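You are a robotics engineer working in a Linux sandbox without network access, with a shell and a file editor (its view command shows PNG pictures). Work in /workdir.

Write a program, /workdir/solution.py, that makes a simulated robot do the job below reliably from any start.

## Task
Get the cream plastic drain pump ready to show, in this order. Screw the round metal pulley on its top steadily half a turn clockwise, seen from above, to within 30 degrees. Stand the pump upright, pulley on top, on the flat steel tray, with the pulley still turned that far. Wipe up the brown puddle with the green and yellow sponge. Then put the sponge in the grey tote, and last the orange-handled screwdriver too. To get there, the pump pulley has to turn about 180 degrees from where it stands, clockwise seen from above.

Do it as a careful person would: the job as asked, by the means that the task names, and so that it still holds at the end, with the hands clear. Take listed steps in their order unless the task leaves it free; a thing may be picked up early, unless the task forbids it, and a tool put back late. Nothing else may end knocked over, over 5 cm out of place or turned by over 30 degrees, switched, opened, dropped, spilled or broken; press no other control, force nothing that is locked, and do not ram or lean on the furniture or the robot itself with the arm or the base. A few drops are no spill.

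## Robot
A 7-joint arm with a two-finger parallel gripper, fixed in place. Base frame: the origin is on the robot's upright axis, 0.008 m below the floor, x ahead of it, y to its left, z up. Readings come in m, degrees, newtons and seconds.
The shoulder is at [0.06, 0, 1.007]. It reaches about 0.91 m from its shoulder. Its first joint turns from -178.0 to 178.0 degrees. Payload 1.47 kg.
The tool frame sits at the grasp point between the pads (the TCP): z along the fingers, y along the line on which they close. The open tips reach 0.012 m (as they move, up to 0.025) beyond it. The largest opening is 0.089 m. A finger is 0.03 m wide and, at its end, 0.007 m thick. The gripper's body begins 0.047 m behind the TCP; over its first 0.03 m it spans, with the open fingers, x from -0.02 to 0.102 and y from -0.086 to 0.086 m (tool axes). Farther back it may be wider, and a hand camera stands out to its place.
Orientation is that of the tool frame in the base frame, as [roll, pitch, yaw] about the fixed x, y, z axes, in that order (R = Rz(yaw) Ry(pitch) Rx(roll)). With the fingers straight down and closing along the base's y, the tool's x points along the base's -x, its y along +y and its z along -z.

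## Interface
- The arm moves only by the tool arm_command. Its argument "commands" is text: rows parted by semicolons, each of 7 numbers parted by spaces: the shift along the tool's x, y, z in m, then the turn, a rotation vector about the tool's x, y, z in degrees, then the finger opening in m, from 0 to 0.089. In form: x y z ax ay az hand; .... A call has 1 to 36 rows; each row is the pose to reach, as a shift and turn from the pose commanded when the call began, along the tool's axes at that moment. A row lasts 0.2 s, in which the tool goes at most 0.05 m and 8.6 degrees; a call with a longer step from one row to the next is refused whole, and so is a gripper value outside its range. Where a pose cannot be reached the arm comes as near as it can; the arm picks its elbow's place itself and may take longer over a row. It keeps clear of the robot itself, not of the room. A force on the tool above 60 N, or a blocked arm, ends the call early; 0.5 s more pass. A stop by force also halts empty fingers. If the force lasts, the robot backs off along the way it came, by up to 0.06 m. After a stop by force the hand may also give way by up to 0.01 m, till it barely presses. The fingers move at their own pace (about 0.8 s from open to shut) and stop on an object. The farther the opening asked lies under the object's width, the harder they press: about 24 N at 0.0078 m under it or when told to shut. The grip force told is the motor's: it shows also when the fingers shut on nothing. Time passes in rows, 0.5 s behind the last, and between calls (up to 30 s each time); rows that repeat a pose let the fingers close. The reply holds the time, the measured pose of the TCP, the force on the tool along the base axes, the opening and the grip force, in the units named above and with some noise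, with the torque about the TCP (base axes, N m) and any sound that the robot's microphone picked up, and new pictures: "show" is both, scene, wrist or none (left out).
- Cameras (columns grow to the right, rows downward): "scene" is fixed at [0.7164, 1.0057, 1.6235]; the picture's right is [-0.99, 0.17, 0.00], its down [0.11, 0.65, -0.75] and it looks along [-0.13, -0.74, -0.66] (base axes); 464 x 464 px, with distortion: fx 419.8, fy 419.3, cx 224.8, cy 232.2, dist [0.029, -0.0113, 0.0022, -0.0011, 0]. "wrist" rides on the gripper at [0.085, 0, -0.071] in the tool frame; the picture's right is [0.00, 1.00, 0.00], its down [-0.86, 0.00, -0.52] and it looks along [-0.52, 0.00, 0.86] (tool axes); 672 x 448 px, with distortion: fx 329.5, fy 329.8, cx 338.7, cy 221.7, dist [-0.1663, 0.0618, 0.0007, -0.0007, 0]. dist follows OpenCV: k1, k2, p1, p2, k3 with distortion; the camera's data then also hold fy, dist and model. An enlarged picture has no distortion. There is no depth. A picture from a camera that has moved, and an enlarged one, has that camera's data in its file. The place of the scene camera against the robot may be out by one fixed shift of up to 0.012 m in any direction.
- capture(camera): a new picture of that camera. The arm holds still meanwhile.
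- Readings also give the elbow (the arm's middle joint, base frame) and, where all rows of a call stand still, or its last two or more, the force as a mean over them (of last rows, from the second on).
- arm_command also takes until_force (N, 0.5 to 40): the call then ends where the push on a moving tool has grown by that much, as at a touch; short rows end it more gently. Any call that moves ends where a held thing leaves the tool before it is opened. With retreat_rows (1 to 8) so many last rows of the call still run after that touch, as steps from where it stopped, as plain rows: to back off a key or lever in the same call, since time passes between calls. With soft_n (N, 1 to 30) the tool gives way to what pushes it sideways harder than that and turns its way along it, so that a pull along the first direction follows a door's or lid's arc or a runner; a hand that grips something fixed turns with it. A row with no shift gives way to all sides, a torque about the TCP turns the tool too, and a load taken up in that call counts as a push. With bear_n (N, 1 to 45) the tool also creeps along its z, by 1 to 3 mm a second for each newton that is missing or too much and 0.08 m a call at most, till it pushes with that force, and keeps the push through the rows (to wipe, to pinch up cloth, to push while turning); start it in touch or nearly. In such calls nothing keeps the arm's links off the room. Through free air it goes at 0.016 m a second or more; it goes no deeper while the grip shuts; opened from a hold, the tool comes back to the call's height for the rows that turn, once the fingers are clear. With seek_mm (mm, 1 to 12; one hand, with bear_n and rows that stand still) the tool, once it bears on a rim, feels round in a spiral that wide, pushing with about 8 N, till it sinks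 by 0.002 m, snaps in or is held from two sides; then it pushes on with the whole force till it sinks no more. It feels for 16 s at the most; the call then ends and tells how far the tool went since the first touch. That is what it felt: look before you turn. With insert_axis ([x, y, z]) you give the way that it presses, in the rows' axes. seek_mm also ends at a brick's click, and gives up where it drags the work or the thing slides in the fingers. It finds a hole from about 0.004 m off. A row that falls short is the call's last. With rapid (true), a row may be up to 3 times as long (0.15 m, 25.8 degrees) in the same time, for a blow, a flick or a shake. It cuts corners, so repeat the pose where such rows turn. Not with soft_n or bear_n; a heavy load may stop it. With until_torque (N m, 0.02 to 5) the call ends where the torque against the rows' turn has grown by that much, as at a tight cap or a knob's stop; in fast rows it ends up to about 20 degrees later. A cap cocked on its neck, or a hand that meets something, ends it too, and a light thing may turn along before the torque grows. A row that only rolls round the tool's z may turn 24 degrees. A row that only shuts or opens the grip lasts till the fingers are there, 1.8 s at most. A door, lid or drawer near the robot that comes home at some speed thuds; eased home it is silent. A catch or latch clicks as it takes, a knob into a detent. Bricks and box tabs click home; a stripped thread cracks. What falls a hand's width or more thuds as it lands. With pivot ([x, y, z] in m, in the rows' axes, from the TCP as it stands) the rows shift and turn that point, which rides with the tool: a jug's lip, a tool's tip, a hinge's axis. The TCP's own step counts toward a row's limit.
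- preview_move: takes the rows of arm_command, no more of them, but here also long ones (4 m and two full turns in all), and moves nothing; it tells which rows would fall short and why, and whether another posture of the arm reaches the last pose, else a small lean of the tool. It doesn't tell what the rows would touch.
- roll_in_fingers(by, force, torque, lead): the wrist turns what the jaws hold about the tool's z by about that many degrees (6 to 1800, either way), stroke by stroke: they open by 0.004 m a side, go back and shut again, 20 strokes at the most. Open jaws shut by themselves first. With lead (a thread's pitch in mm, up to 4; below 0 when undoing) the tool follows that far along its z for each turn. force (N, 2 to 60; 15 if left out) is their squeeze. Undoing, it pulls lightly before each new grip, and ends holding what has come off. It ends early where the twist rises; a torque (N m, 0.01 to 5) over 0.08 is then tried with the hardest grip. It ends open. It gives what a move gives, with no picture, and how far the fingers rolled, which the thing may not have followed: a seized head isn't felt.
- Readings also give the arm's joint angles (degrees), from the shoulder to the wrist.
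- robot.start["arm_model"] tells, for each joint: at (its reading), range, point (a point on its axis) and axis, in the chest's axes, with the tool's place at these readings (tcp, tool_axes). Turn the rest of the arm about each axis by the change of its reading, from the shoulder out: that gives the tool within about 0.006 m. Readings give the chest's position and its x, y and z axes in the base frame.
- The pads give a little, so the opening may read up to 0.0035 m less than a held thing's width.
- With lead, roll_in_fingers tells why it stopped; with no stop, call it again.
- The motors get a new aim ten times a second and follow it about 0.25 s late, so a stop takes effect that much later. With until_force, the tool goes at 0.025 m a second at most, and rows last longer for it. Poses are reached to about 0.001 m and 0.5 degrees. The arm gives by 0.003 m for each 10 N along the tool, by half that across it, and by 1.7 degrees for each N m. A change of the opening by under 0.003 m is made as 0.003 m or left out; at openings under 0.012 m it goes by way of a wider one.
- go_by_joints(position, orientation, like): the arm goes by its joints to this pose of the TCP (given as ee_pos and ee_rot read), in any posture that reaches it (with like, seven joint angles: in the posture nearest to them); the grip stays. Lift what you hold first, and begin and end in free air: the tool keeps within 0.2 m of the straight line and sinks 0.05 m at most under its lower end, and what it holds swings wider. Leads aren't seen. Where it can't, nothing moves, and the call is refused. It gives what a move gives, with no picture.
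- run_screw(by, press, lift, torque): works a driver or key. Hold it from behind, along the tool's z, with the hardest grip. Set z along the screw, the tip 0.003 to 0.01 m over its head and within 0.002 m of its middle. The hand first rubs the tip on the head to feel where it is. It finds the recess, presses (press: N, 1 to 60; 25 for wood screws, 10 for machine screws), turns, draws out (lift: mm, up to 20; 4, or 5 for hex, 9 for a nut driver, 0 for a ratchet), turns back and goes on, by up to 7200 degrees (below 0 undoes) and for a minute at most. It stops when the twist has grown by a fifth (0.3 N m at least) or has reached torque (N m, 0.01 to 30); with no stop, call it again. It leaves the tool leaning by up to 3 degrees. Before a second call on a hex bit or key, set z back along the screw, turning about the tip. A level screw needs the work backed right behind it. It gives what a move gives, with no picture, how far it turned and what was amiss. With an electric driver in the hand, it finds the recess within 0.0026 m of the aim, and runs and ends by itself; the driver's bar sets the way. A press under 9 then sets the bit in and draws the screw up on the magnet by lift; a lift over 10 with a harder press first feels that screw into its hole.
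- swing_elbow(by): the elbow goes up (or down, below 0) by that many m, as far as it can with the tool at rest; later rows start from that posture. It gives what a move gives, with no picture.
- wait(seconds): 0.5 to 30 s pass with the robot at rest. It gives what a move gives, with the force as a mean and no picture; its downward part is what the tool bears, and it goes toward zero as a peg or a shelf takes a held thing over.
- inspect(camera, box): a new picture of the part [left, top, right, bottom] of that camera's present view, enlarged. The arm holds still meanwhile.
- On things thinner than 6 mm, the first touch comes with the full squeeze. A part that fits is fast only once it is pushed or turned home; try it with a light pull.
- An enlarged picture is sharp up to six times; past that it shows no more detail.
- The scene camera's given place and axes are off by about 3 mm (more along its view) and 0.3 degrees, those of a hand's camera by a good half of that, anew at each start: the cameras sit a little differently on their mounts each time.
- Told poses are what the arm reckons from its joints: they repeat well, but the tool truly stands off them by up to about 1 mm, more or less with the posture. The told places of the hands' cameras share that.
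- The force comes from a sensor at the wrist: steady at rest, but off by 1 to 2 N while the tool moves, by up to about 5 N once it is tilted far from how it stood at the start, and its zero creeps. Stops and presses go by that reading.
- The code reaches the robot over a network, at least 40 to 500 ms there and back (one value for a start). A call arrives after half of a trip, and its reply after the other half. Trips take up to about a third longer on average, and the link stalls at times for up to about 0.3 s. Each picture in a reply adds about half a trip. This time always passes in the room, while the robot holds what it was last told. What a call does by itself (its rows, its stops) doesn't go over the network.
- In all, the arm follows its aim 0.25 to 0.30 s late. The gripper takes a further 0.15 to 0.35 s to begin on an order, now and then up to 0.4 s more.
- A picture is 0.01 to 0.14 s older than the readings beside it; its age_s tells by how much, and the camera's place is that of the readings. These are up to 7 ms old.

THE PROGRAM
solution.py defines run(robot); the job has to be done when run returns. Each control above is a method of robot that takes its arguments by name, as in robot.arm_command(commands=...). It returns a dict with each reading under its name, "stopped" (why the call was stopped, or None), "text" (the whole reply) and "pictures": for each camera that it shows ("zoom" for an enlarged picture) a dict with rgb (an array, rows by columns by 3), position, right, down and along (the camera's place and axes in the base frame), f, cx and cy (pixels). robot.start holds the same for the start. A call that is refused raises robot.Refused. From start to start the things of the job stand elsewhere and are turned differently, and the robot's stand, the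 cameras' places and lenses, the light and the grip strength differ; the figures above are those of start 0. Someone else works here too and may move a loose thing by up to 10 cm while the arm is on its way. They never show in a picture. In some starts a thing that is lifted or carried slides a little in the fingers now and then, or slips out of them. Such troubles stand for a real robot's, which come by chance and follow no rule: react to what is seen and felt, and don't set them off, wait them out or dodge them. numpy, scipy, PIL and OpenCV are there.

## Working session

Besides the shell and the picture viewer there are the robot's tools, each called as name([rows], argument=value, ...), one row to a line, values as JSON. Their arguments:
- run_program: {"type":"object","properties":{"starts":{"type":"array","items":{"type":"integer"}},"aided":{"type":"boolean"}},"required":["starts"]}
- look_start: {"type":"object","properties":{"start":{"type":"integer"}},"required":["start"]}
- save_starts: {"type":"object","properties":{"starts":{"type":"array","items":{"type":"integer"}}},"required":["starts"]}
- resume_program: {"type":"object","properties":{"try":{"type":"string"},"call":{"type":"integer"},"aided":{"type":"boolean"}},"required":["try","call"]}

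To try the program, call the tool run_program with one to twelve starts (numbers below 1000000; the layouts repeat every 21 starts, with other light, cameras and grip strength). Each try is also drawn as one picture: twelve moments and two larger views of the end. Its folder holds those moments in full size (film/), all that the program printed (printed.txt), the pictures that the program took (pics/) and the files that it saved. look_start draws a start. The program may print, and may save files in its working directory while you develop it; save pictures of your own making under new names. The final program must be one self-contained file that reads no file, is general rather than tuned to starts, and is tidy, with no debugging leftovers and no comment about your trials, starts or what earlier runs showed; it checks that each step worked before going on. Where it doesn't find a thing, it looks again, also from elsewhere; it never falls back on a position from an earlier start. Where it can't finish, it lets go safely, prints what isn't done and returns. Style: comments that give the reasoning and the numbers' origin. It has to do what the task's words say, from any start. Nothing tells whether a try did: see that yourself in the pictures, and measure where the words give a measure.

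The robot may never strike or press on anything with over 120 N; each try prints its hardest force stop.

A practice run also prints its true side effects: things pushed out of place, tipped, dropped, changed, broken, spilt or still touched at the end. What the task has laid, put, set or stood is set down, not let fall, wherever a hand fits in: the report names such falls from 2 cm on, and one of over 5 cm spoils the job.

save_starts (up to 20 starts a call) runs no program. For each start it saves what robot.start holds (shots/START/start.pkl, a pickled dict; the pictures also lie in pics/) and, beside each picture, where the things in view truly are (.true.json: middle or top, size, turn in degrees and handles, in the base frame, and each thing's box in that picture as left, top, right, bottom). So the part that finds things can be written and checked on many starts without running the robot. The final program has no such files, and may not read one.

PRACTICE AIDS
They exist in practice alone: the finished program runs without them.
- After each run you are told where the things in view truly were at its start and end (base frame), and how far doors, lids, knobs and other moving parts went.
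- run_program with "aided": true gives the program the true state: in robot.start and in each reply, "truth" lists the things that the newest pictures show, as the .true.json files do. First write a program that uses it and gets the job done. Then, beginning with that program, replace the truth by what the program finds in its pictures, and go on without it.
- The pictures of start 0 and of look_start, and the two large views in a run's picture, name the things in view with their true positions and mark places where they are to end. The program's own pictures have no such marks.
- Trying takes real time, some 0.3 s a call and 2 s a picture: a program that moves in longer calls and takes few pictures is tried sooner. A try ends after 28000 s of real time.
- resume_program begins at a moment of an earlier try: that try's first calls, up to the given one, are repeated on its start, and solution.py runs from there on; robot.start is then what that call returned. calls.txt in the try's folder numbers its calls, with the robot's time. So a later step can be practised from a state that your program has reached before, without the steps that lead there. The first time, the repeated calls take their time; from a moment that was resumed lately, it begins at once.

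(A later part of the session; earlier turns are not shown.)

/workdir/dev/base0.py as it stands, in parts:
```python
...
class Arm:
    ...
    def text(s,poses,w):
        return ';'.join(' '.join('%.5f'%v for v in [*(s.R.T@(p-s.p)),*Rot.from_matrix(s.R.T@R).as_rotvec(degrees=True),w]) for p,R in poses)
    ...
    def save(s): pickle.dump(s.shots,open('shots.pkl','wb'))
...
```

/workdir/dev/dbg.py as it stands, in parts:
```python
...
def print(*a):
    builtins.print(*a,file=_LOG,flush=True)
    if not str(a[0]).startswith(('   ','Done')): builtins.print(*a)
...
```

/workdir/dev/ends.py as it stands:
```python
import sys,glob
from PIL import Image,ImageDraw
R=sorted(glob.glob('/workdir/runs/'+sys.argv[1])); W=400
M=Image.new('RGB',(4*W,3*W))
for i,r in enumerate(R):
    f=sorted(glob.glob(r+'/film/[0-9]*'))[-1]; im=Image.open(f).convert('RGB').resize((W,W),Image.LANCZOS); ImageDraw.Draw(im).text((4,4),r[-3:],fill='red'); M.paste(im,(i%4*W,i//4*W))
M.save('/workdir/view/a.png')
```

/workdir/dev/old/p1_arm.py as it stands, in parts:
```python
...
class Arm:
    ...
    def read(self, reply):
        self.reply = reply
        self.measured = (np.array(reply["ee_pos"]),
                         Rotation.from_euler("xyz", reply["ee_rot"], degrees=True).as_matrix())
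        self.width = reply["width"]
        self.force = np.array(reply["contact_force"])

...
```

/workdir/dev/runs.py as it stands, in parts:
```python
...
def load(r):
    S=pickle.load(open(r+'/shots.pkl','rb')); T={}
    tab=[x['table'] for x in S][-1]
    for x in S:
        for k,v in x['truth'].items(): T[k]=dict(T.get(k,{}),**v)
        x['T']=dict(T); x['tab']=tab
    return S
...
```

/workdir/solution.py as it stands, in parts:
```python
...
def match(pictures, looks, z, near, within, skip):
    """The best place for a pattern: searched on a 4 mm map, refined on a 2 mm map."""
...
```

View /workdir/view/a.png

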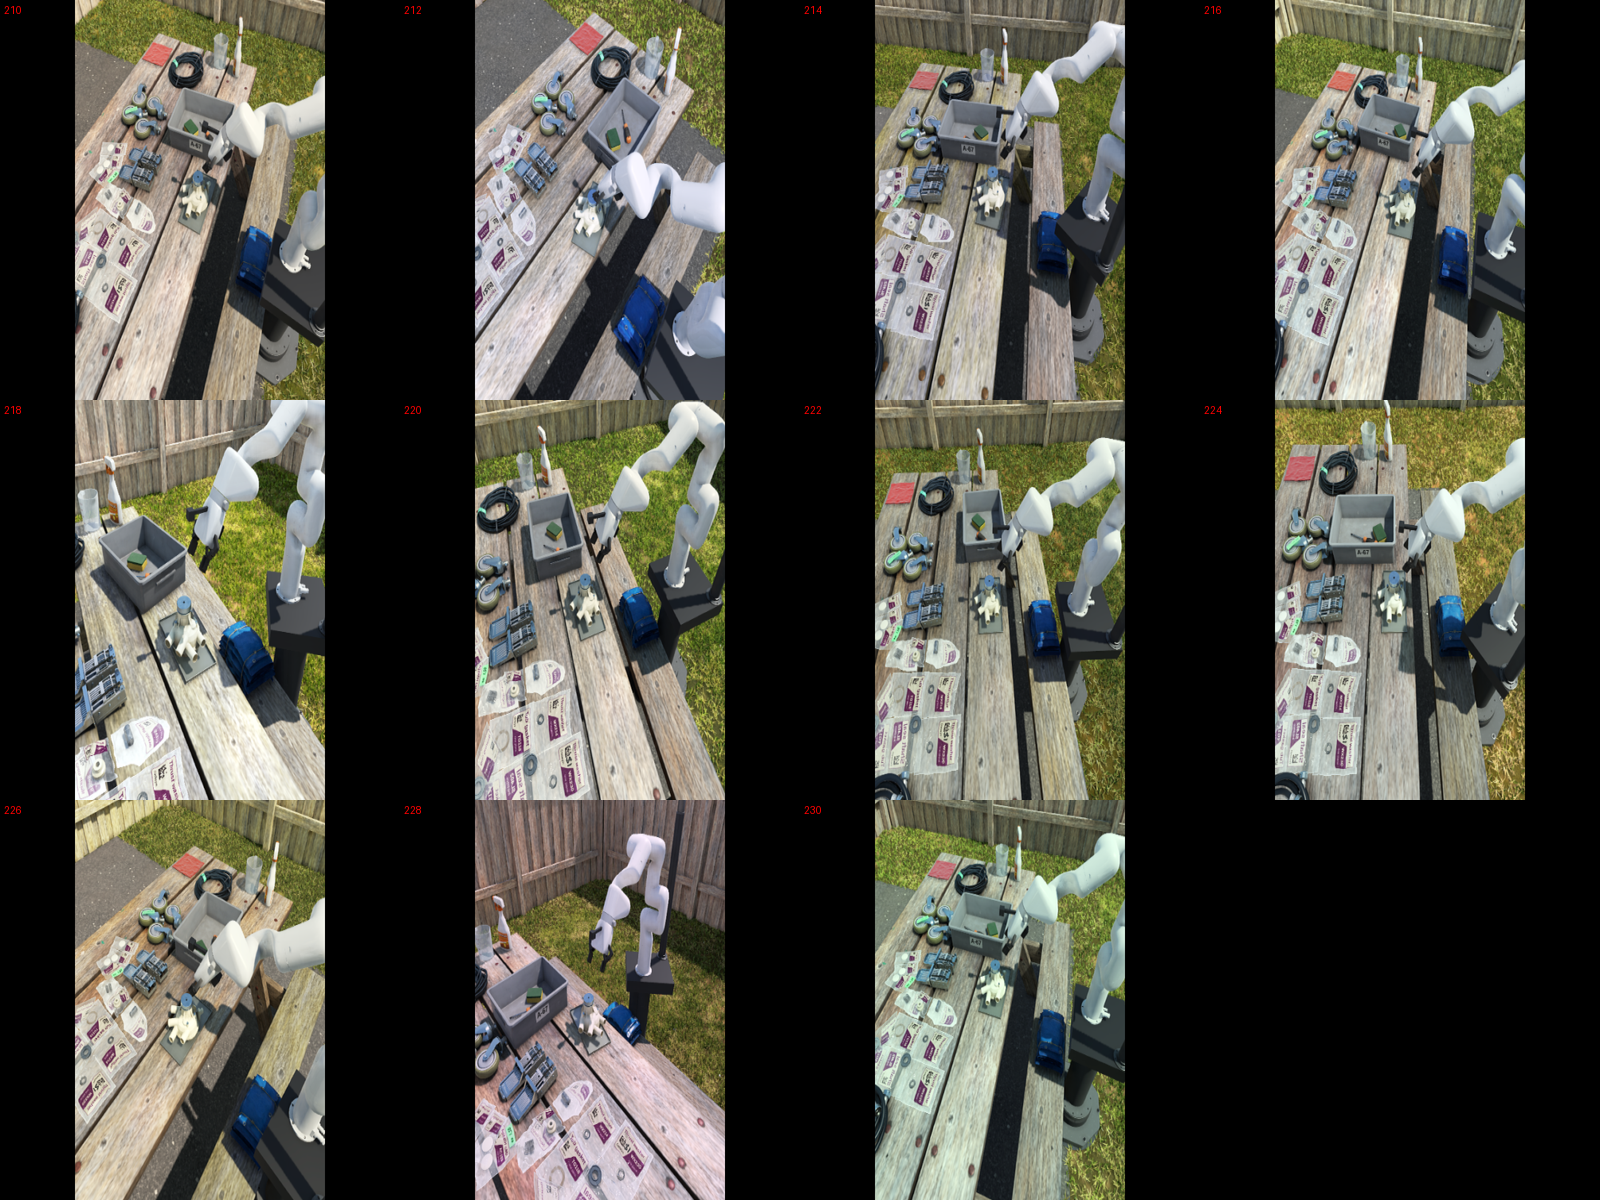

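run_program(starts=[211,213,215,217,219,221,223,225,227,229])

```text
start 211: the program ran to its end; ended at 318 s after 165 calls; force stops 0; side effects: none; picture: runs/025_start211/film.png
truly, at the start (base frame, m): pump pulley middle [0.853, 0.153, 0.879], turned to 0.0 degrees (shut 0.0, open 360.0); drain pump middle [0.864, 0.168, 0.809], turned 94.0 degrees; steel tray inside top [0.664, 0.046, 0.756], turned 1.0 degrees; sponge middle [0.552, 0.294, 0.771]; sale box top [0.77, -0.322, 0.758], turned -20.0 degrees; cross screwdriver middle [0.561, 0.593, 0.77], turned 73.0 degrees
truly, at the end (base frame, m): pump pulley middle [0.664, 0.045, 0.881], turned to -171.5 degrees (shut 0.0, open 360.0); drain pump middle [0.677, 0.058, 0.811], turned 86.0 degrees; sponge middle [0.701, -0.353, 0.775]; sale box top [0.77, -0.322, 0.758], turned -20.0 degrees; cross screwdriver middle [0.825, -0.336, 0.774], turned -45.0 degrees; steel tray middle [0.664, 0.046, 0.76], turned 1.0 degrees
truly, parts that move: pump pulley turns from 0 (shut) to 360 (open) degrees: 0 at the start, -171.6 to 0.1 on the way, -171.5 at the end; seventy-five cent push bar slides from 0 (shut) to 58 (open) mm: -0 at the start, -0 to -0 on the way, -0 at the end; fifty cent push bar slides from 0 (shut) to 58 (open) mm: -0 at the start, -0 to -0 on the way, -0 at the end; caster stem turns from 0 (shut) to 360 (open) degrees: 0 at the start, 0 to 0 on the way, 0 at the end; caster stem turns from 0 (shut) to 360 (open) degrees: 0 at the start, 0 to 0 on the way, 0 at the end; caster stem turns from 0 (shut) to 360 (open) degrees: -0 at the start, -0 to -0 on the way, -0 at the end; caster wheel turns from 0 (shut) to 360 (open) degrees: -0 at the start, -0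 to -0 on the way, -0 at the end; caster wheel turns from 0 (shut) to 360 (open) degrees: 0 at the start, 0 to 0 on the way, 0 at the end
Done: find the things.
Done: turn the pulley.
Done: stand the pump on the tray.
Done: wipe up the puddle.
Done: put the sponge in the tote.
Done: put the screwdriver in the tote.
Done: check that the pump still stands on the tray.

start 213: the program ran to its end; ended at 307 s after 163 calls; force stops 0; side effects: none; picture: runs/025_start213/film.png
truly, at the start (base frame, m): pump pulley middle [0.765, -0.449, 0.881], turned to 0.0 degrees (shut 0.0, open 360.0); drain pump middle [0.784, -0.446, 0.811], turned 50.0 degrees; steel tray inside top [0.571, -0.33, 0.758], turned -17.0 degrees; sponge middle [0.721, -0.123, 0.773]; sale box top [0.286, -0.7, 0.76], turned 60.0 degrees; cross screwdriver middle [0.871, -0.017, 0.772], turned -4.0 degrees
truly, at the end (base frame, m): pump pulley middle [0.572, -0.332, 0.883], turned to -173.7 degrees (shut 0.0, open 360.0); drain pump middle [0.59, -0.331, 0.813], turned 42.0 degrees; sponge middle [0.275, -0.795, 0.777]; steel tray middle [0.571, -0.331, 0.762], turned -17.0 degrees
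truly, parts that move: pump pulley turns from 0 (shut) to 360 (open) degrees: 0 at the start, -174 to 0 on the way, -173.7 at the end; seventy-five cent push bar slides from 0 (shut) to 58 (open) mm: -0 at the start, -0 to -0 on the way, -0 at the end; fifty cent push bar slides from 0 (shut) to 58 (open) mm: -0 at the start, -0 to -0 on the way, -0 at the end; caster stem turns from 0 (shut) to 360 (open) degrees: 0 at the start, 0 to 0 on the way, 0 at the end; caster stem turns from 0 (shut) to 360 (open) degrees: 0 at the start, 0 to 0 on the way, 0 at the end; caster stem turns from 0 (shut) to 360 (open) degrees: -0 at the start, -0 to -0 on the way, -0 at the end
Done: find the things.
Done: turn the pulley.
Done: stand the pump on the tray.
Done: wipe up the puddle.
Done: put the sponge in the tote.
Done: put the screwdriver in the tote.
Done: check that the pump still stands on the tray.

start 215: the program ran to its end; ended at 491 s after 264 calls; force stops 0; side effects: screwdriver on the floor; picture: runs/025_start215/film.png
truly, at the start (base frame, m): pump pulley middle [0.877, -0.011, 0.891], turned to 0.0 degrees (shut 0.0, open 360.0); drain pump middle [0.891, 0.002, 0.821], turned 86.0 degrees; steel tray inside top [0.698, -0.069, 0.768], turned 171.0 degrees; sponge middle [0.611, 0.158, 0.782]; sale box top [0.69, -0.455, 0.77], turned 153.0 degrees; cross screwdriver middle [0.632, 0.352, 0.781], turned -118.0 degrees
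truly, at the end (base frame, m): pump pulley middle [0.699, -0.07, 0.893], turned to -173.0 degrees (shut 0.0, open 360.0); drain pump middle [0.713, -0.058, 0.823], turned 81.0 degrees; sponge middle [0.657, -0.385, 0.786]; sale box top [0.69, -0.455, 0.77], turned 153.0 degrees; cross screwdriver middle [0.553, 0.356, 0.014], turned -152.0 degrees
truly, parts that move: pump pulley turns from 0 (shut) to 360 (open) degrees: 0 at the start, -176.7 to 0.3 on the way, -173 at the end; seventy-five cent push bar slides from 0 (shut) to 58 (open) mm: -0 at the start, -0 to -0 on the way, -0 at the end; fifty cent push bar slides from 0 (shut) to 58 (open) mm: -0 at the start, -0 to -0 on the way, -0 at the end; caster stem turns from 0 (shut) to 360 (open) degrees: -0 at the start, -0 to -0 on the way, -0 at the end; caster stem turns from 0 (shut) to 360 (open) degrees: -0 at the start, -0 to -0 on the way, -0 at the end; caster stem turns from 0 (shut) to 360 (open) degrees: 0 at the start, 0 to 0 on the way, 0 at the end
Done: find the things.
Done: turn the pulley.
The pulley has slipped out of the fingers.
Done: stand the pump on the tray.
Done: wipe up the puddle.
Done: put the sponge in the tote.
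The screwdriver has slipped out of the fingers.
The screwdriver has slipped out of the fingers.
Stopped: I cannot find the screwdriver. Not done: put the screwdriver in the tote; check that the pump still stands on the tray.

start 217: the program ran to its end; ended at 322 s after 178 calls; force stops 0; side effects: none; picture: runs/025_start217/film.png
truly, at the start (base frame, m): pump pulley middle [0.549, 0.637, 0.878], turned to 0.0 degrees (shut 0.0, open 360.0); drain pump middle [0.548, 0.656, 0.809], turned 133.0 degrees; steel tray inside top [0.469, 0.457, 0.756], turned 37.0 degrees; sponge middle [0.255, 0.573, 0.77]; sale box top [0.836, 0.262, 0.758], turned 47.0 degrees; cross screwdriver middle [0.128, 0.806, 0.769], turned 27.0 degrees
truly, at the end (base frame, m): pump pulley middle [0.466, 0.461, 0.88], turned to -177.9 degrees (shut 0.0, open 360.0); drain pump middle [0.469, 0.48, 0.811], turned 121.0 degrees; sponge middle [0.809, 0.195, 0.774]; sale box top [0.836, 0.262, 0.758], turned 47.0 degrees; cross screwdriver middle [0.888, 0.309, 0.773], turned 18.0 degrees; steel tray middle [0.469, 0.457, 0.759], turned 37.0 degrees; shaft sleeve bag middle [0.512, 0.749, 0.765], turned 133.0 degrees
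truly, parts that move: pump pulley turns from 0 (shut) to 360 (open) degrees: 0 at the start, -179.1 to 0.3 on the way, -177.9 at the end; seventy-five cent push bar slides from 0 (shut) to 58 (open) mm: -0 at the start, -0 to -0 on the way, -0 at the end; fifty cent push bar slides from 0 (shut) to 58 (open) mm: -0 at the start, -0 to -0 on the way, -0 at the end; caster stem turns from 0 (shut) to 360 (open) degrees: 0 at the start, 0 to 0 on the way, 0 at the end; caster stem turns from 0 (shut) to 360 (open) degrees: -0 at the start, -0 to -0 on the way, -0 at the end; caster wheel turns from 0 (shut) to 360 (open) degrees: -0 at the start, -0 to -0 on the way, -0 at the end; caster wheel turns from 0 (shut) to 360 (open) degrees: -0 at the start, -0 to -0 on the way, -0 at the end; caster wheel turns from 0 (shut) to 360 (open) degrees: 0 at the start, 0 to 0 on the way, 0 at the end
Done: find the things.
Done: turn the pulley.
Done: stand the pump on the tray.
Done: wipe up the puddle.
Done: put the sponge in the tote.
Done: put the screwdriver in the tote.
Done: check that the pump still stands on the tray.

start 219: the program ran to its end; ended at 362 s after 180 calls; force stops 0; side effects: none; picture: runs/025_start219/film.png
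truly, at the start (base frame, m): pump pulley middle [0.843, 0.012, 0.882], turned to 0.0 degrees (shut 0.0, open 360.0); drain pump middle [0.856, 0.025, 0.813], turned 85.0 degrees; steel tray inside top [0.614, -0.066, 0.76], turned 175.0 degrees; sponge middle [0.606, 0.183, 0.774]; sale box top [0.739, -0.435, 0.762], turned -13.0 degrees; cross screwdriver middle [0.627, 0.389, 0.773], turned -174.0 degrees
truly, at the end (base frame, m): pump pulley middle [0.617, -0.065, 0.884], turned to -175.2 degrees (shut 0.0, open 360.0); drain pump middle [0.633, -0.054, 0.815], turned 73.0 degrees; sponge middle [0.679, -0.475, 0.778]; sale box top [0.739, -0.435, 0.762], turned -13.0 degrees; cross screwdriver middle [0.739, -0.4, 0.777], turned 148.0 degrees; steel tray middle [0.616, -0.067, 0.763], turned 175.0 degrees
truly, parts that move: pump pulley turns from 0 (shut) to 360 (open) degrees: 0 at the start, -177.1 to 0 on the way, -175.2 at the end; fifty cent push bar slides from 0 (shut) to 58 (open) mm: -0 at the start, -0 to -0 on the way, -0 at the end; seventy-five cent push bar slides from 0 (shut) to 58 (open) mm: -0 at the start, -0 to -0 on the way, -0 at the end; caster stem turns from 0 (shut) to 360 (open) degrees: -0 at the start, -0 to -0 on the way, -0 at the end; caster stem turns from 0 (shut) to 360 (open) degrees: 0 at the start, 0 to 0 on the way, 0 at the end; caster stem turns from 0 (shut) to 360 (open) degrees: -0 at the start, -0 to -0 on the way, -0 at the end; caster wheel turns from 0 (shut) to 360 (open) degrees: -0 at the start, -0 to -0 on the way, -0 at the end; caster wheel turns from 0 (shut) to 360 (open) degrees: -0 at the start, -0 to -0 on the way, -0 at the end
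Done: find the things.
Done: turn the pulley.
Done: stand the pump on the tray.
Done: wipe up the puddle.
Done: put the sponge in the tote.
Done: put the screwdriver in the tote.
Done: check that the pump still stands on the tray.

start 221: the program ran to its end; ended at 320 s after 178 calls; force stops 0; side effects: none; picture: runs/025_start221/film.png
truly, at the start (base frame, m): pump pulley middle [0.678, -0.538, 0.881], turned to 0.0 degrees (shut 0.0, open 360.0); drain pump middle [0.696, -0.535, 0.811], turned 48.0 degrees; steel tray inside top [0.449, -0.461, 0.758], turned 138.0 degrees; sponge middle [0.702, -0.167, 0.773]; sale box top [0.376, -0.826, 0.76], turned 138.0 degrees; cross screwdriver middle [0.764, -0.093, 0.772], turned -28.0 degrees
truly, at the end (base frame, m): pump pulley middle [0.452, -0.461, 0.883], turned to -181.5 degrees (shut 0.0, open 360.0); drain pump middle [0.471, -0.462, 0.813], turned 40.0 degrees; sponge middle [0.307, -0.792, 0.777]; sale box top [0.376, -0.826, 0.76], turned 138.0 degrees; cross screwdriver middle [0.413, -0.825, 0.776], turned -61.0 degrees; steel tray middle [0.449, -0.462, 0.762], turned 138.0 degrees
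truly, parts that move: pump pulley turns from 0 (shut) to 360 (open) degrees: 0 at the start, -181.5 to 0 on the way, -181.5 at the end; fifty cent push bar slides from 0 (shut) to 58 (open) mm: -0 at the start, -0 to -0 on the way, -0 at the end; seventy-five cent push bar slides from 0 (shut) to 58 (open) mm: -0 at the start, -0 to -0 on the way, -0 at the end; caster stem turns from 0 (shut) to 360 (open) degrees: -0 at the start, -0 to -0 on the way, -0 at the end; caster stem turns from 0 (shut) to 360 (open) degrees: -0 at the start, -0 to -0 on the way, -0 at the end; caster wheel turns from 0 (shut) to 360 (open) degrees: -0 at the start, -0 to -0 on the way, -0 at the end; caster wheel turns from 0 (shut) to 360 (open) degrees: 0 at the start, 0 to 0 on the way, 0 at the end; caster stem turns from 0 (shut) to 360 (open) degrees: 0 at the start, 0 to 0 on the way, 0 at the end
Done: find the things.
Done: turn the pulley.
Done: stand the pump on the tray.
Done: wipe up the puddle.
Done: put the sponge in the tote.
Done: put the screwdriver in the tote.
Done: check that the pump still stands on the tray.

start 223: the program ran to its end; ended at 366 s after 189 calls; force stops 0; side effects: none; picture: runs/025_start223/film.png
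truly, at the start (base frame, m): pump pulley middle [0.701, -0.523, 0.875], turned to 0.0 degrees (shut 0.0, open 360.0); drain pump middle [0.719, -0.523, 0.805], turned 42.0 degrees; steel tray inside top [0.481, -0.422, 0.752], turned 132.0 degrees; sponge middle [0.676, -0.201, 0.766]; sale box top [0.273, -0.77, 0.754], turned 119.0 degrees; cross screwdriver middle [0.846, -0.094, 0.765], turned -151.0 degrees
truly, at the end (base frame, m): pump pulley middle [0.484, -0.424, 0.877], turned to -171.2 degrees (shut 0.0, open 360.0); drain pump middle [0.502, -0.427, 0.807], turned 34.0 degrees; sponge middle [0.291, -0.698, 0.77]; sale box top [0.273, -0.77, 0.754], turned 119.0 degrees; cross screwdriver middle [0.244, -0.752, 0.769], turned 122.0 degrees; steel tray middle [0.482, -0.424, 0.756], turned 132.0 degrees
truly, parts that move: pump pulley turns from 0 (shut) to 360 (open) degrees: 0 at the start, -171.2 to 0.1 on the way, -171.2 at the end; fifty cent push bar slides from 0 (shut) to 58 (open) mm: -0 at the start, -0 to -0 on the way, -0 at the end; seventy-five cent push bar slides from 0 (shut) to 58 (open) mm: -0 at the start, -0 to -0 on the way, -0 at the end; caster stem turns from 0 (shut) to 360 (open) degrees: 0 at the start, 0 to 0 on the way, 0 at the end; caster stem turns from 0 (shut) to 360 (open) degrees: -0 at the start, -0 to -0 on the way, -0 at the end; caster wheel turns from 0 (shut) to 360 (open) degrees: -0 at the start, -0 to -0 on the way, -0 at the end; caster wheel turns from 0 (shut) to 360 (open) degrees: -0 at the start, -0 to -0 on the way, -0 at the end; caster wheel turns from 0 (shut) to 360 (open) degrees: 0 at the start, 0 to 0 on the way, 0 at the end
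Done: find the things.
Done: turn the pulley.
Done: stand the pump on the tray.
Done: wipe up the puddle.
Done: put the sponge in the tote.
Done: put the screwdriver in the tote.
Done: check that the pump still stands on the tray.

start 225: the program ran to its end; ended at 368 s after 196 calls; force stops 0; side effects: none; picture: runs/025_start225/film.png
truly, at the start (base frame, m): pump pulley middle [0.886, 0.09, 0.882], turned to 0.0 degrees (shut 0.0, open 360.0); drain pump middle [0.899, 0.103, 0.813], turned 86.0 degrees; steel tray inside top [0.658, 0.009, 0.76], turned 176.0 degrees; sponge middle [0.646, 0.269, 0.774]; sale box top [0.826, -0.323, 0.762], turned 176.0 degrees; cross screwdriver middle [0.662, 0.484, 0.773], turned 50.0 degrees
truly, at the end (base frame, m): pump pulley middle [0.66, 0.01, 0.884], turned to -179.8 degrees (shut 0.0, open 360.0); drain pump middle [0.675, 0.021, 0.815], turned 76.0 degrees; sponge middle [0.779, -0.371, 0.778]; sale box top [0.826, -0.323, 0.762], turned 176.0 degrees; cross screwdriver middle [0.889, -0.316, 0.777], turned -23.0 degrees; steel tray middle [0.659, 0.009, 0.763], turned 176.0 degrees
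truly, parts that move: pump pulley turns from 0 (shut) to 360 (open) degrees: 0 at the start, -180 to 0 on the way, -179.8 at the end; fifty cent push bar slides from 0 (shut) to 58 (open) mm: -0 at the start, -0 to -0 on the way, -0 at the end; seventy-five cent push bar slides from 0 (shut) to 58 (open) mm: -0 at the start, -0 to -0 on the way, -0 at the end; caster stem turns from 0 (shut) to 360 (open) degrees: 0 at the start, 0 to 0 on the way, 0 at the end; caster stem turns from 0 (shut) to 360 (open) degrees: -0 at the start, -0 to -0 on the way, -0 at the end; caster wheel turns from 0 (shut) to 360 (open) degrees: -0 at the start, -0 to -0 on the way, -0 at the end; caster wheel turns from 0 (shut) to 360 (open) degrees: 0 at the start, 0 to 0 on the way, 0 at the end; caster stem turns from 0 (shut) to 360 (open) degrees: 0 at the start, 0 to 0 on the way, 0 at the end
Done: find the things.
Done: turn the pulley.
Done: stand the pump on the tray.
Done: wipe up the puddle.
Done: put the sponge in the tote.
Done: put the screwdriver in the tote.
Done: check that the pump still stands on the tray.

start 227: the program ran to its end; ended at 375 s after 189 calls; force stops 0; side effects: none; picture: runs/025_start227/film.png
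truly, at the start (base frame, m): pump pulley middle [0.563, 0.665, 0.883], turned to 0.0 degrees (shut 0.0, open 360.0); drain pump middle [0.563, 0.684, 0.813], turned 130.0 degrees; steel tray inside top [0.439, 0.454, 0.76], turned -120.0 degrees; sponge middle [0.248, 0.625, 0.775]; sale box top [0.744, 0.271, 0.762], turned -136.0 degrees; cross screwdriver middle [0.151, 0.829, 0.774], turned -154.0 degrees
truly, at the end (base frame, m): pump pulley middle [0.438, 0.456, 0.885], turned to -173.3 degrees (shut 0.0, open 360.0); drain pump middle [0.441, 0.475, 0.815], turned 122.0 degrees; sponge middle [0.797, 0.336, 0.779]; sale box top [0.744, 0.271, 0.762], turned -136.0 degrees; cross screwdriver middle [0.687, 0.22, 0.778], turned 153.0 degrees; steel tray middle [0.44, 0.456, 0.764], turned -120.0 degrees; sale box middle [0.744, 0.271, 0.818], turned -136.0 degrees
truly, parts that move: pump pulley turns from 0 (shut) to 360 (open) degrees: 0 at the start, -173.5 to 0 on the way, -173.3 at the end; seventy-five cent push bar slides from 0 (shut) to 58 (open) mm: -0 at the start, -0 to -0 on the way, -0 at the end; fifty cent push bar slides from 0 (shut) to 58 (open) mm: -0 at the start, -0 to -0 on the way, -0 at the end; caster stem turns from 0 (shut) to 360 (open) degrees: -0 at the start, -0 to -0 on the way, -0 at the end; caster stem turns from 0 (shut) to 360 (open) degrees: -0 at the start, -0 to -0 on the way, -0 at the end; caster stem turns from 0 (shut) to 360 (open) degrees: 0 at the start, 0 to 0 on the way, 0 at the end; caster wheel turns from 0 (shut) to 360 (open) degrees: 0 at the start, 0 to 0 on the way, 0 at the end; caster wheel turns from 0 (shut) to 360 (open) degrees: -0 at the start, -0 to -0 on the way, -0 at the end
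Done: find the things.
Done: turn the pulley.
Done: stand the pump on the tray.
Done: wipe up the puddle.
Done: put the sponge in the tote.
Done: put the screwdriver in the tote.
Done: check that the pump still stands on the tray.

start 229: the program ran to its end; ended at 395 s after 183 calls; force stops 0; side effects: none; picture: runs/025_start229/film.png
truly, at the start (base frame, m): pump pulley middle [0.813, 0.301, 0.894], turned to 0.0 degrees (shut 0.0, open 360.0); drain pump middle [0.823, 0.316, 0.824], turned 97.0 degrees; steel tray inside top [0.628, 0.182, 0.771], turned 171.0 degrees; sponge middle [0.51, 0.505, 0.786]; sale box top [0.83, -0.185, 0.773], turned 179.0 degrees; cross screwdriver middle [0.506, 0.704, 0.785], turned -135.0 degrees
truly, at the end (base frame, m): pump pulley middle [0.63, 0.179, 0.896], turned to -170.2 degrees (shut 0.0, open 360.0); drain pump middle [0.643, 0.193, 0.826], turned 88.0 degrees; sponge middle [0.778, -0.136, 0.79]; sale box top [0.831, -0.185, 0.774], turned 179.0 degrees; cross screwdriver middle [0.809, -0.214, 0.789], turned -174.0 degrees; steel tray middle [0.629, 0.181, 0.775], turned 171.0 degrees
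truly, parts that move: pump pulley turns from 0 (shut) to 360 (open) degrees: 0 at the start, -170.5 to 0 on the way, -170.2 at the end; fifty cent push bar slides from 0 (shut) to 58 (open) mm: -0 at the start, -0 to -0 on the way, -0 at the end; seventy-five cent push bar slides from 0 (shut) to 58 (open) mm: -0 at the start, -0 to -0 on the way, -0 at the end; caster stem turns from 0 (shut) to 360 (open) degrees: -0 at the start, -0 to -0 on the way, -0 at the end; caster stem turns from 0 (shut) to 360 (open) degrees: 0 at the start, 0 to 0 on the way, 0 at the end; caster stem turns from 0 (shut) to 360 (open) degrees: -0 at the start, -0 to -0 on the way, -0 at the end; caster wheel turns from 0 (shut) to 360 (open) degrees: -0 at the start, -0 to -0 on the way, -0 at the end; caster wheel turns from 0 (shut) to 360 (open) degrees: 0 at the start, 0 to 0 on the way, 0 at the end
Done: find the things.
Done: turn the pulley.
Done: stand the pump on the tray.
Done: wipe up the puddle.
Done: put the sponge in the tote.
Done: put the screwdriver in the tote.
Done: check that the pump still stands on the tray.
```

```bash
cd /workdir && python3 - <<'E'
import json,glob,numpy as np
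from PIL import Image,ImageDraw
F=sorted(glob.glob('/workdir/runs/025_start215/pics/*_wrist.json'))
for f in F[-44:-17]:
    j=json.load(open(f)); print(f[-14:-11],np.round(j['position'],2).tolist(),end=' | ')
print()
G=sorted(glob.glob('/workdir/runs/025_start213/pics/*_wrist.png'))
sel=[f.replace('.json','.png') for f in F[-40:-16] if json.load(open(f))['position'][1]>0][-11:]+[G[-2]]
M=Image.new('RGB',(4*400,3*267))
for i,f in enumerate(sel):
    im=Image.open(f).convert('RGB').resize((400,267)); ImageDraw.Draw(im).text((4,4),f[-22:-10],fill='red'); M.paste(im,(i%4*400,i//4*267))
M.save('view/a.png')
E
sed -n '165,228p' runs/025_start215/calls.txt | awk '{print $1,$2,substr($4,1,3)}' | tr '\n' ';'
```

```text
175 [0.61, 0.42, 1.09] | 177 [0.59, 0.15, 1.07] | 180 [0.61, 0.17, 0.99] | 183 [0.62, 0.19, 0.91] | 200 [0.75, 0.14, 1.07] | 202 [0.73, 0.22, 1.07] | 211 [0.58, -0.45, 1.32] | 213 [0.65, -0.35, 1.32] | 216 [0.64, -0.37, 1.07] | 218 [0.58, -0.45, 1.32] | 220 [0.65, -0.35, 1.32] | 222 [0.66, 0.34, 1.09] | 224 [0.61, 0.42, 1.09] | 228 [0.66, 0.42, 0.98] | 234 [0.58, -0.45, 1.32] | 237 [0.65, -0.35, 1.32] | 239 [0.66, 0.27, 1.09] | 241 [0.61, 0.35, 1.09] | 243 [0.67, 0.32, 1.09] | 245 [0.61, 0.4, 1.09] | 249 [0.67, 0.39, 0.98] | 255 [0.58, -0.45, 1.32] | 257 [0.65, -0.35, 1.32] | 260 [0.66, 0.17, 1.1] | 262 [0.63, 0.26, 1.1] | 264 [0.63, 0.07, 1.29] | 266 [0.54, 0.31, 1.3] | 
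165 290.4 arm;166 291.4 arm;167 293.7 arm;168 296.2 arm;169 297.7 arm;170 297.9 cap;171 299.9 arm;172 300.1 cap;173 306.3 arm;174 313.4 arm;175 315.1 arm;176 316.8 arm;177 318.5 arm;178 320.4 arm;179 323.9 arm;180 324.1 cap;181 326.3 arm;182 326.5 cap;183 330.6 arm;184 330.8 cap;185 333.2 arm;186 333.4 cap;187 334.8 arm;188 335.0 cap;189 341.6 arm;190 341.7 cap;191 343.3 arm;192 343.5 cap;193 354.9 arm;194 356.6 arm;195 356.7 cap;196 361.2 arm;197 362.7 arm;198 364.2 arm;199 366.1 arm;200 371.4 arm;201 371.6 cap;202 373.8 arm;203 374.0 cap;204 379.3 arm;205 379.5 cap;206 381.7 arm;207 381.9 cap;208 384.8 arm;209 384.9 cap;210 386.4 arm;211 386.6 cap;212 398.0 arm;213 399.7 arm;214 399.9 cap;215 405.1 arm;216 406.6 arm;217 409.6 arm;218 410.8 arm;219 415.3 arm;220 415.5 cap;221 417.8 arm;222 418.0 cap;223 423.7 arm;224 423.9 cap;225 425.5 arm;226 425.6 cap;227 429.3 arm;228 429.5 cap;
```

View /workdir/view/a.png

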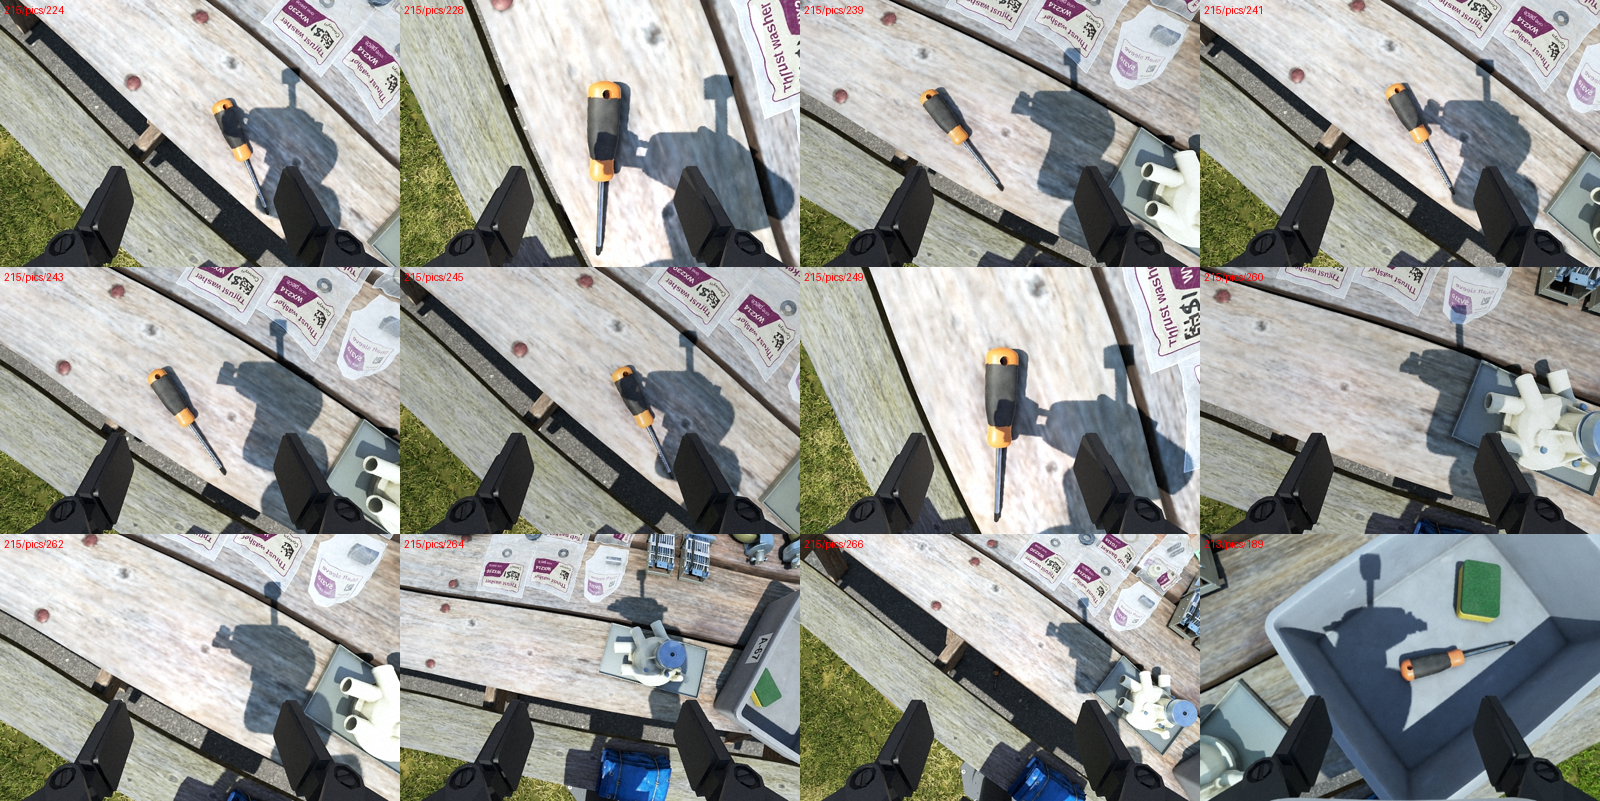

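```bash
cd /workdir && cp solution.py dev/old/final_v5.py && mkdir -p dev/old/v5 && cp dev/p[0-9]*.py dev/old/v5/ && python3 - <<'E'
import glob,re,numpy as np
print(len(glob.glob('runs/0*/printed.txt')),[(r[5:-12],open(r).read().count('screwdriver has slipped')) for r in sorted(glob.glob('runs/0*/printed.txt')) if 'screwdriver has slipped' in open(r).read()])
num=lambda s:np.array([float(x) for x in s.replace(',',' ').split()])
for r in sorted(glob.glob('runs/0*/log.txt')):
    L=open(r).read().splitlines()
    for i,l in enumerate(L):
        m=re.match(r'The (screwdriver|sponge) has slipped',l)
        if not m: continue
        mv=[x for x in L[:i] if x.startswith('   t=')][-1]; p=num(re.search(r'\[(.*?)\]',mv)[1])
        prev=[x for x in L[:i] if 'FOUND' in x and m[1] in x][-1]; nxt=[x for x in L[i:] if 'FOUND' in x and m[1] in x]
        a=num(re.search(r'\[(.*?)\]',prev)[1]); b=num(re.search(r'\[(.*?)\]',nxt[0])[1]) if nxt else a*np.nan
        print(r[5:-8],m[1][:3],'height %.2f'%(p[2]-.775),'carried %.2f'%np.linalg.norm(p[:2]-a),'from hand %.2f'%np.linalg.norm(b-p[:2]),'from pick %.2f'%np.linalg.norm(b-a))
E
```

```text
128 [('011_start9', 2), ('012_start15', 1), ('014_start0', 2), ('014_start10', 2), ('014_start2', 1), ('014_start5', 1), ('015_start47', 1), ('016_start43', 1), ('018_start81', 1), ('020_start144', 1), ('020_start89', 1), ('021_start76', 1), ('024_start220', 1), ('025_start215', 2)]
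011_start9 scr height 0.14 carried 0.01 from hand 0.05 from pick 0.05
011_start9 scr height 0.15 carried 0.01 from hand 0.02 from pick 0.02
012_start15 scr height 0.18 carried 0.17 from hand 0.20 from pick 0.33
014_start0 spo height 0.19 carried 0.20 from hand 0.03 from pick 0.23
014_start0 spo height 0.19 carried 0.04 from hand 0.01 from pick 0.02
014_start0 scr height 0.09 carried 0.06 from hand 0.05 from pick 0.01
014_start0 scr height 0.19 carried 0.27 from hand 0.19 from pick 0.12
014_start10 spo height 0.18 carried 0.03 from hand 0.03 from pick 0.02
014_start10 spo height 0.18 carried 0.23 from hand 0.02 from pick 0.22
014_start10 scr height 0.07 carried 0.06 from hand 0.04 from pick 0.02
014_start10 scr height 0.18 carried 0.38 from hand 0.03 from pick 0.34
014_start2 spo height 0.18 carried 0.09 from hand 0.03 from pick 0.09
014_start2 spo height 0.18 carried 0.02 from hand 0.10 from pick 0.12
014_start2 scr height 0.18 carried 0.17 from hand 0.18 from pick 0.05
014_start5 spo height 0.19 carried 0.12 from hand 0.03 from pick 0.10
014_start5 spo height 0.19 carried 0.32 from hand 0.03 from pick 0.34
014_start5 scr height 0.19 carried 0.34 from hand 0.18 from pick 0.23
015_start47 scr height 0.19 carried 0.17 from hand 0.09 from pick 0.18
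016_start43 scr height 0.17 carried 0.17 from hand 0.22 from pick 0.09
018_start81 scr height 0.02 carried 0.08 from hand 0.04 from pick 0.03
021_start76 scr height 0.11 carried 0.11 from hand 0.01 from pick 0.11
```

```bash
cd /workdir && python3 dev/ends.py '025*'; md5sum solution.py runs/024_start210/solution.py runs/025_start229/solution.py; grep -c 'pulley has slipped' runs/02[45]*/printed.txt | grep -v ':0'; grep -c 'screwdriver has slipped' runs/02[45]*/printed.txt | grep -v ':0'; grep -c 'sponge has slipped' runs/02[45]*/printed.txt | grep -v ':0'; grep -n 'print(' solution.py
```

```text
c95cd1a33096b2d2e7acc2285efc2ca0  solution.py
c95cd1a33096b2d2e7acc2285efc2ca0  runs/024_start210/solution.py
c95cd1a33096b2d2e7acc2285efc2ca0  runs/025_start229/solution.py
runs/024_start224/printed.txt:2
runs/025_start215/printed.txt:1
runs/024_start220/printed.txt:1
runs/025_start215/printed.txt:2
1135:            print(f"The {self.holding} has slipped out of the fingers.")
1428:            print(f"Stopped: {reason}. Not done: " + "; ".join(name for name, _ in steps[index:]) + ".")
1431:        print(f"Done: {name}.")
```

View /workdir/view/a.png

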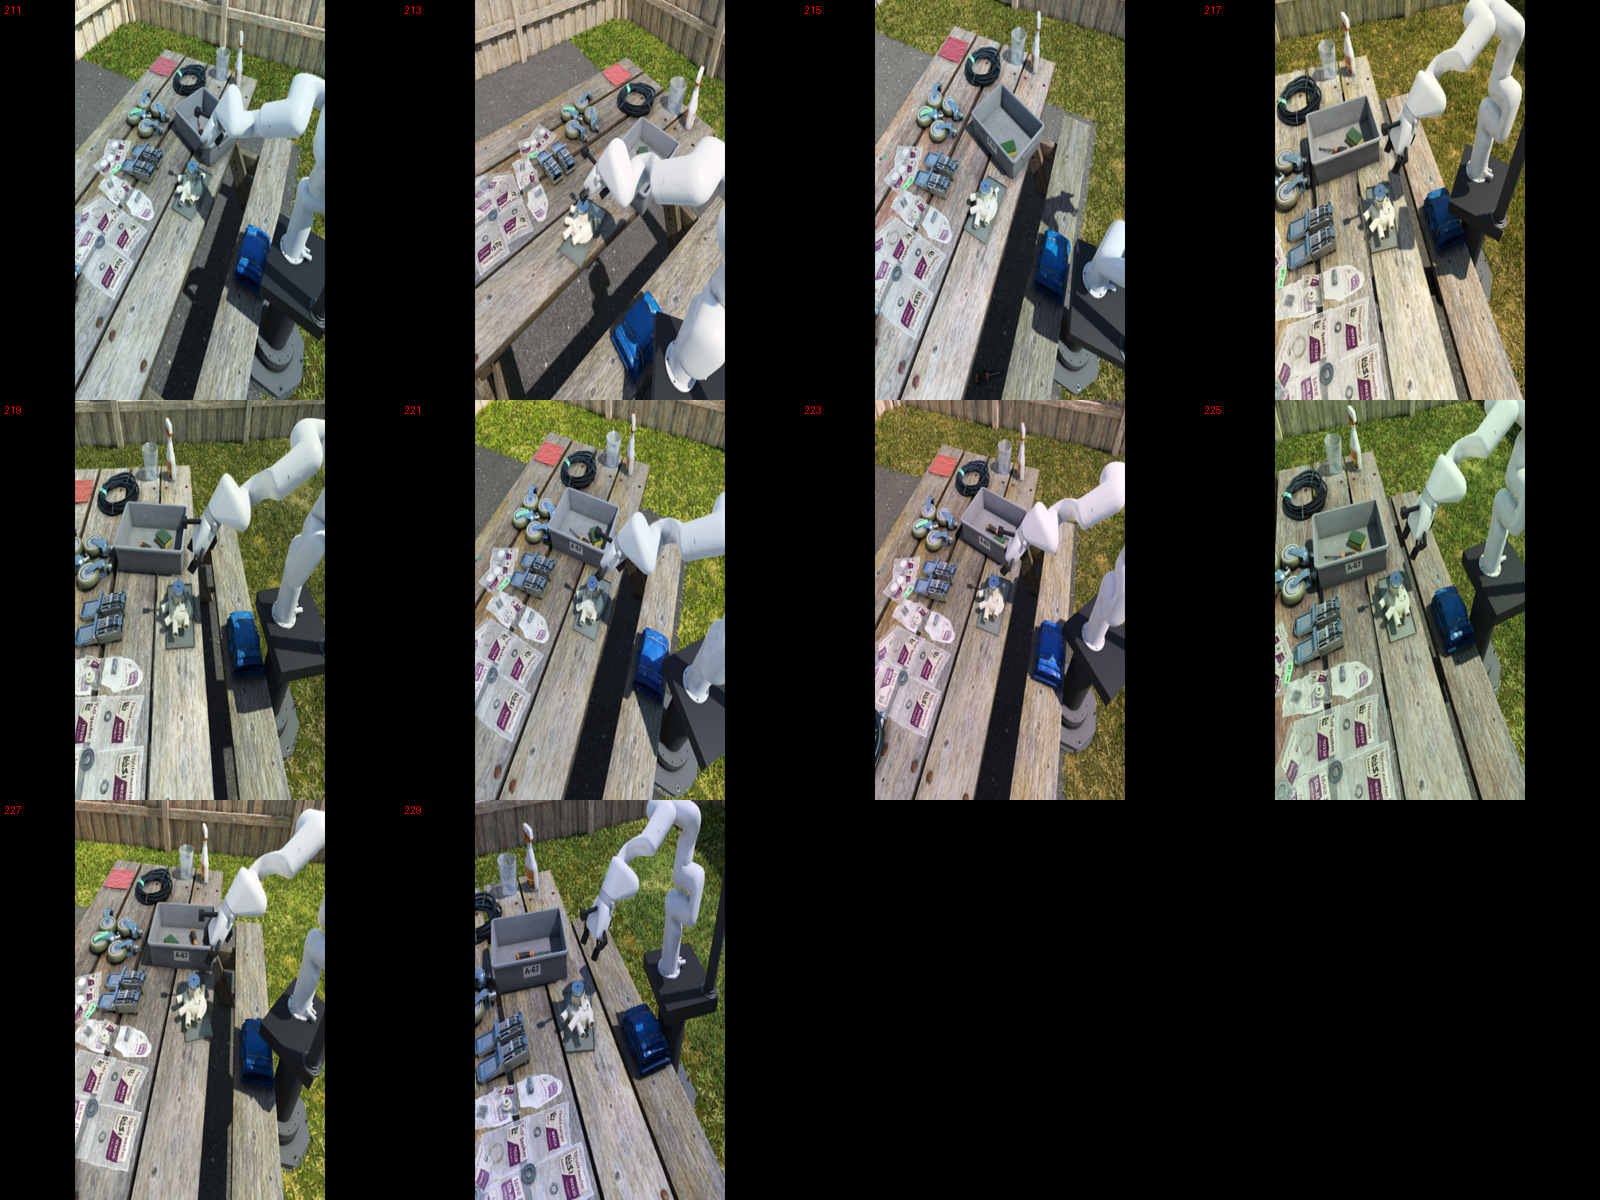

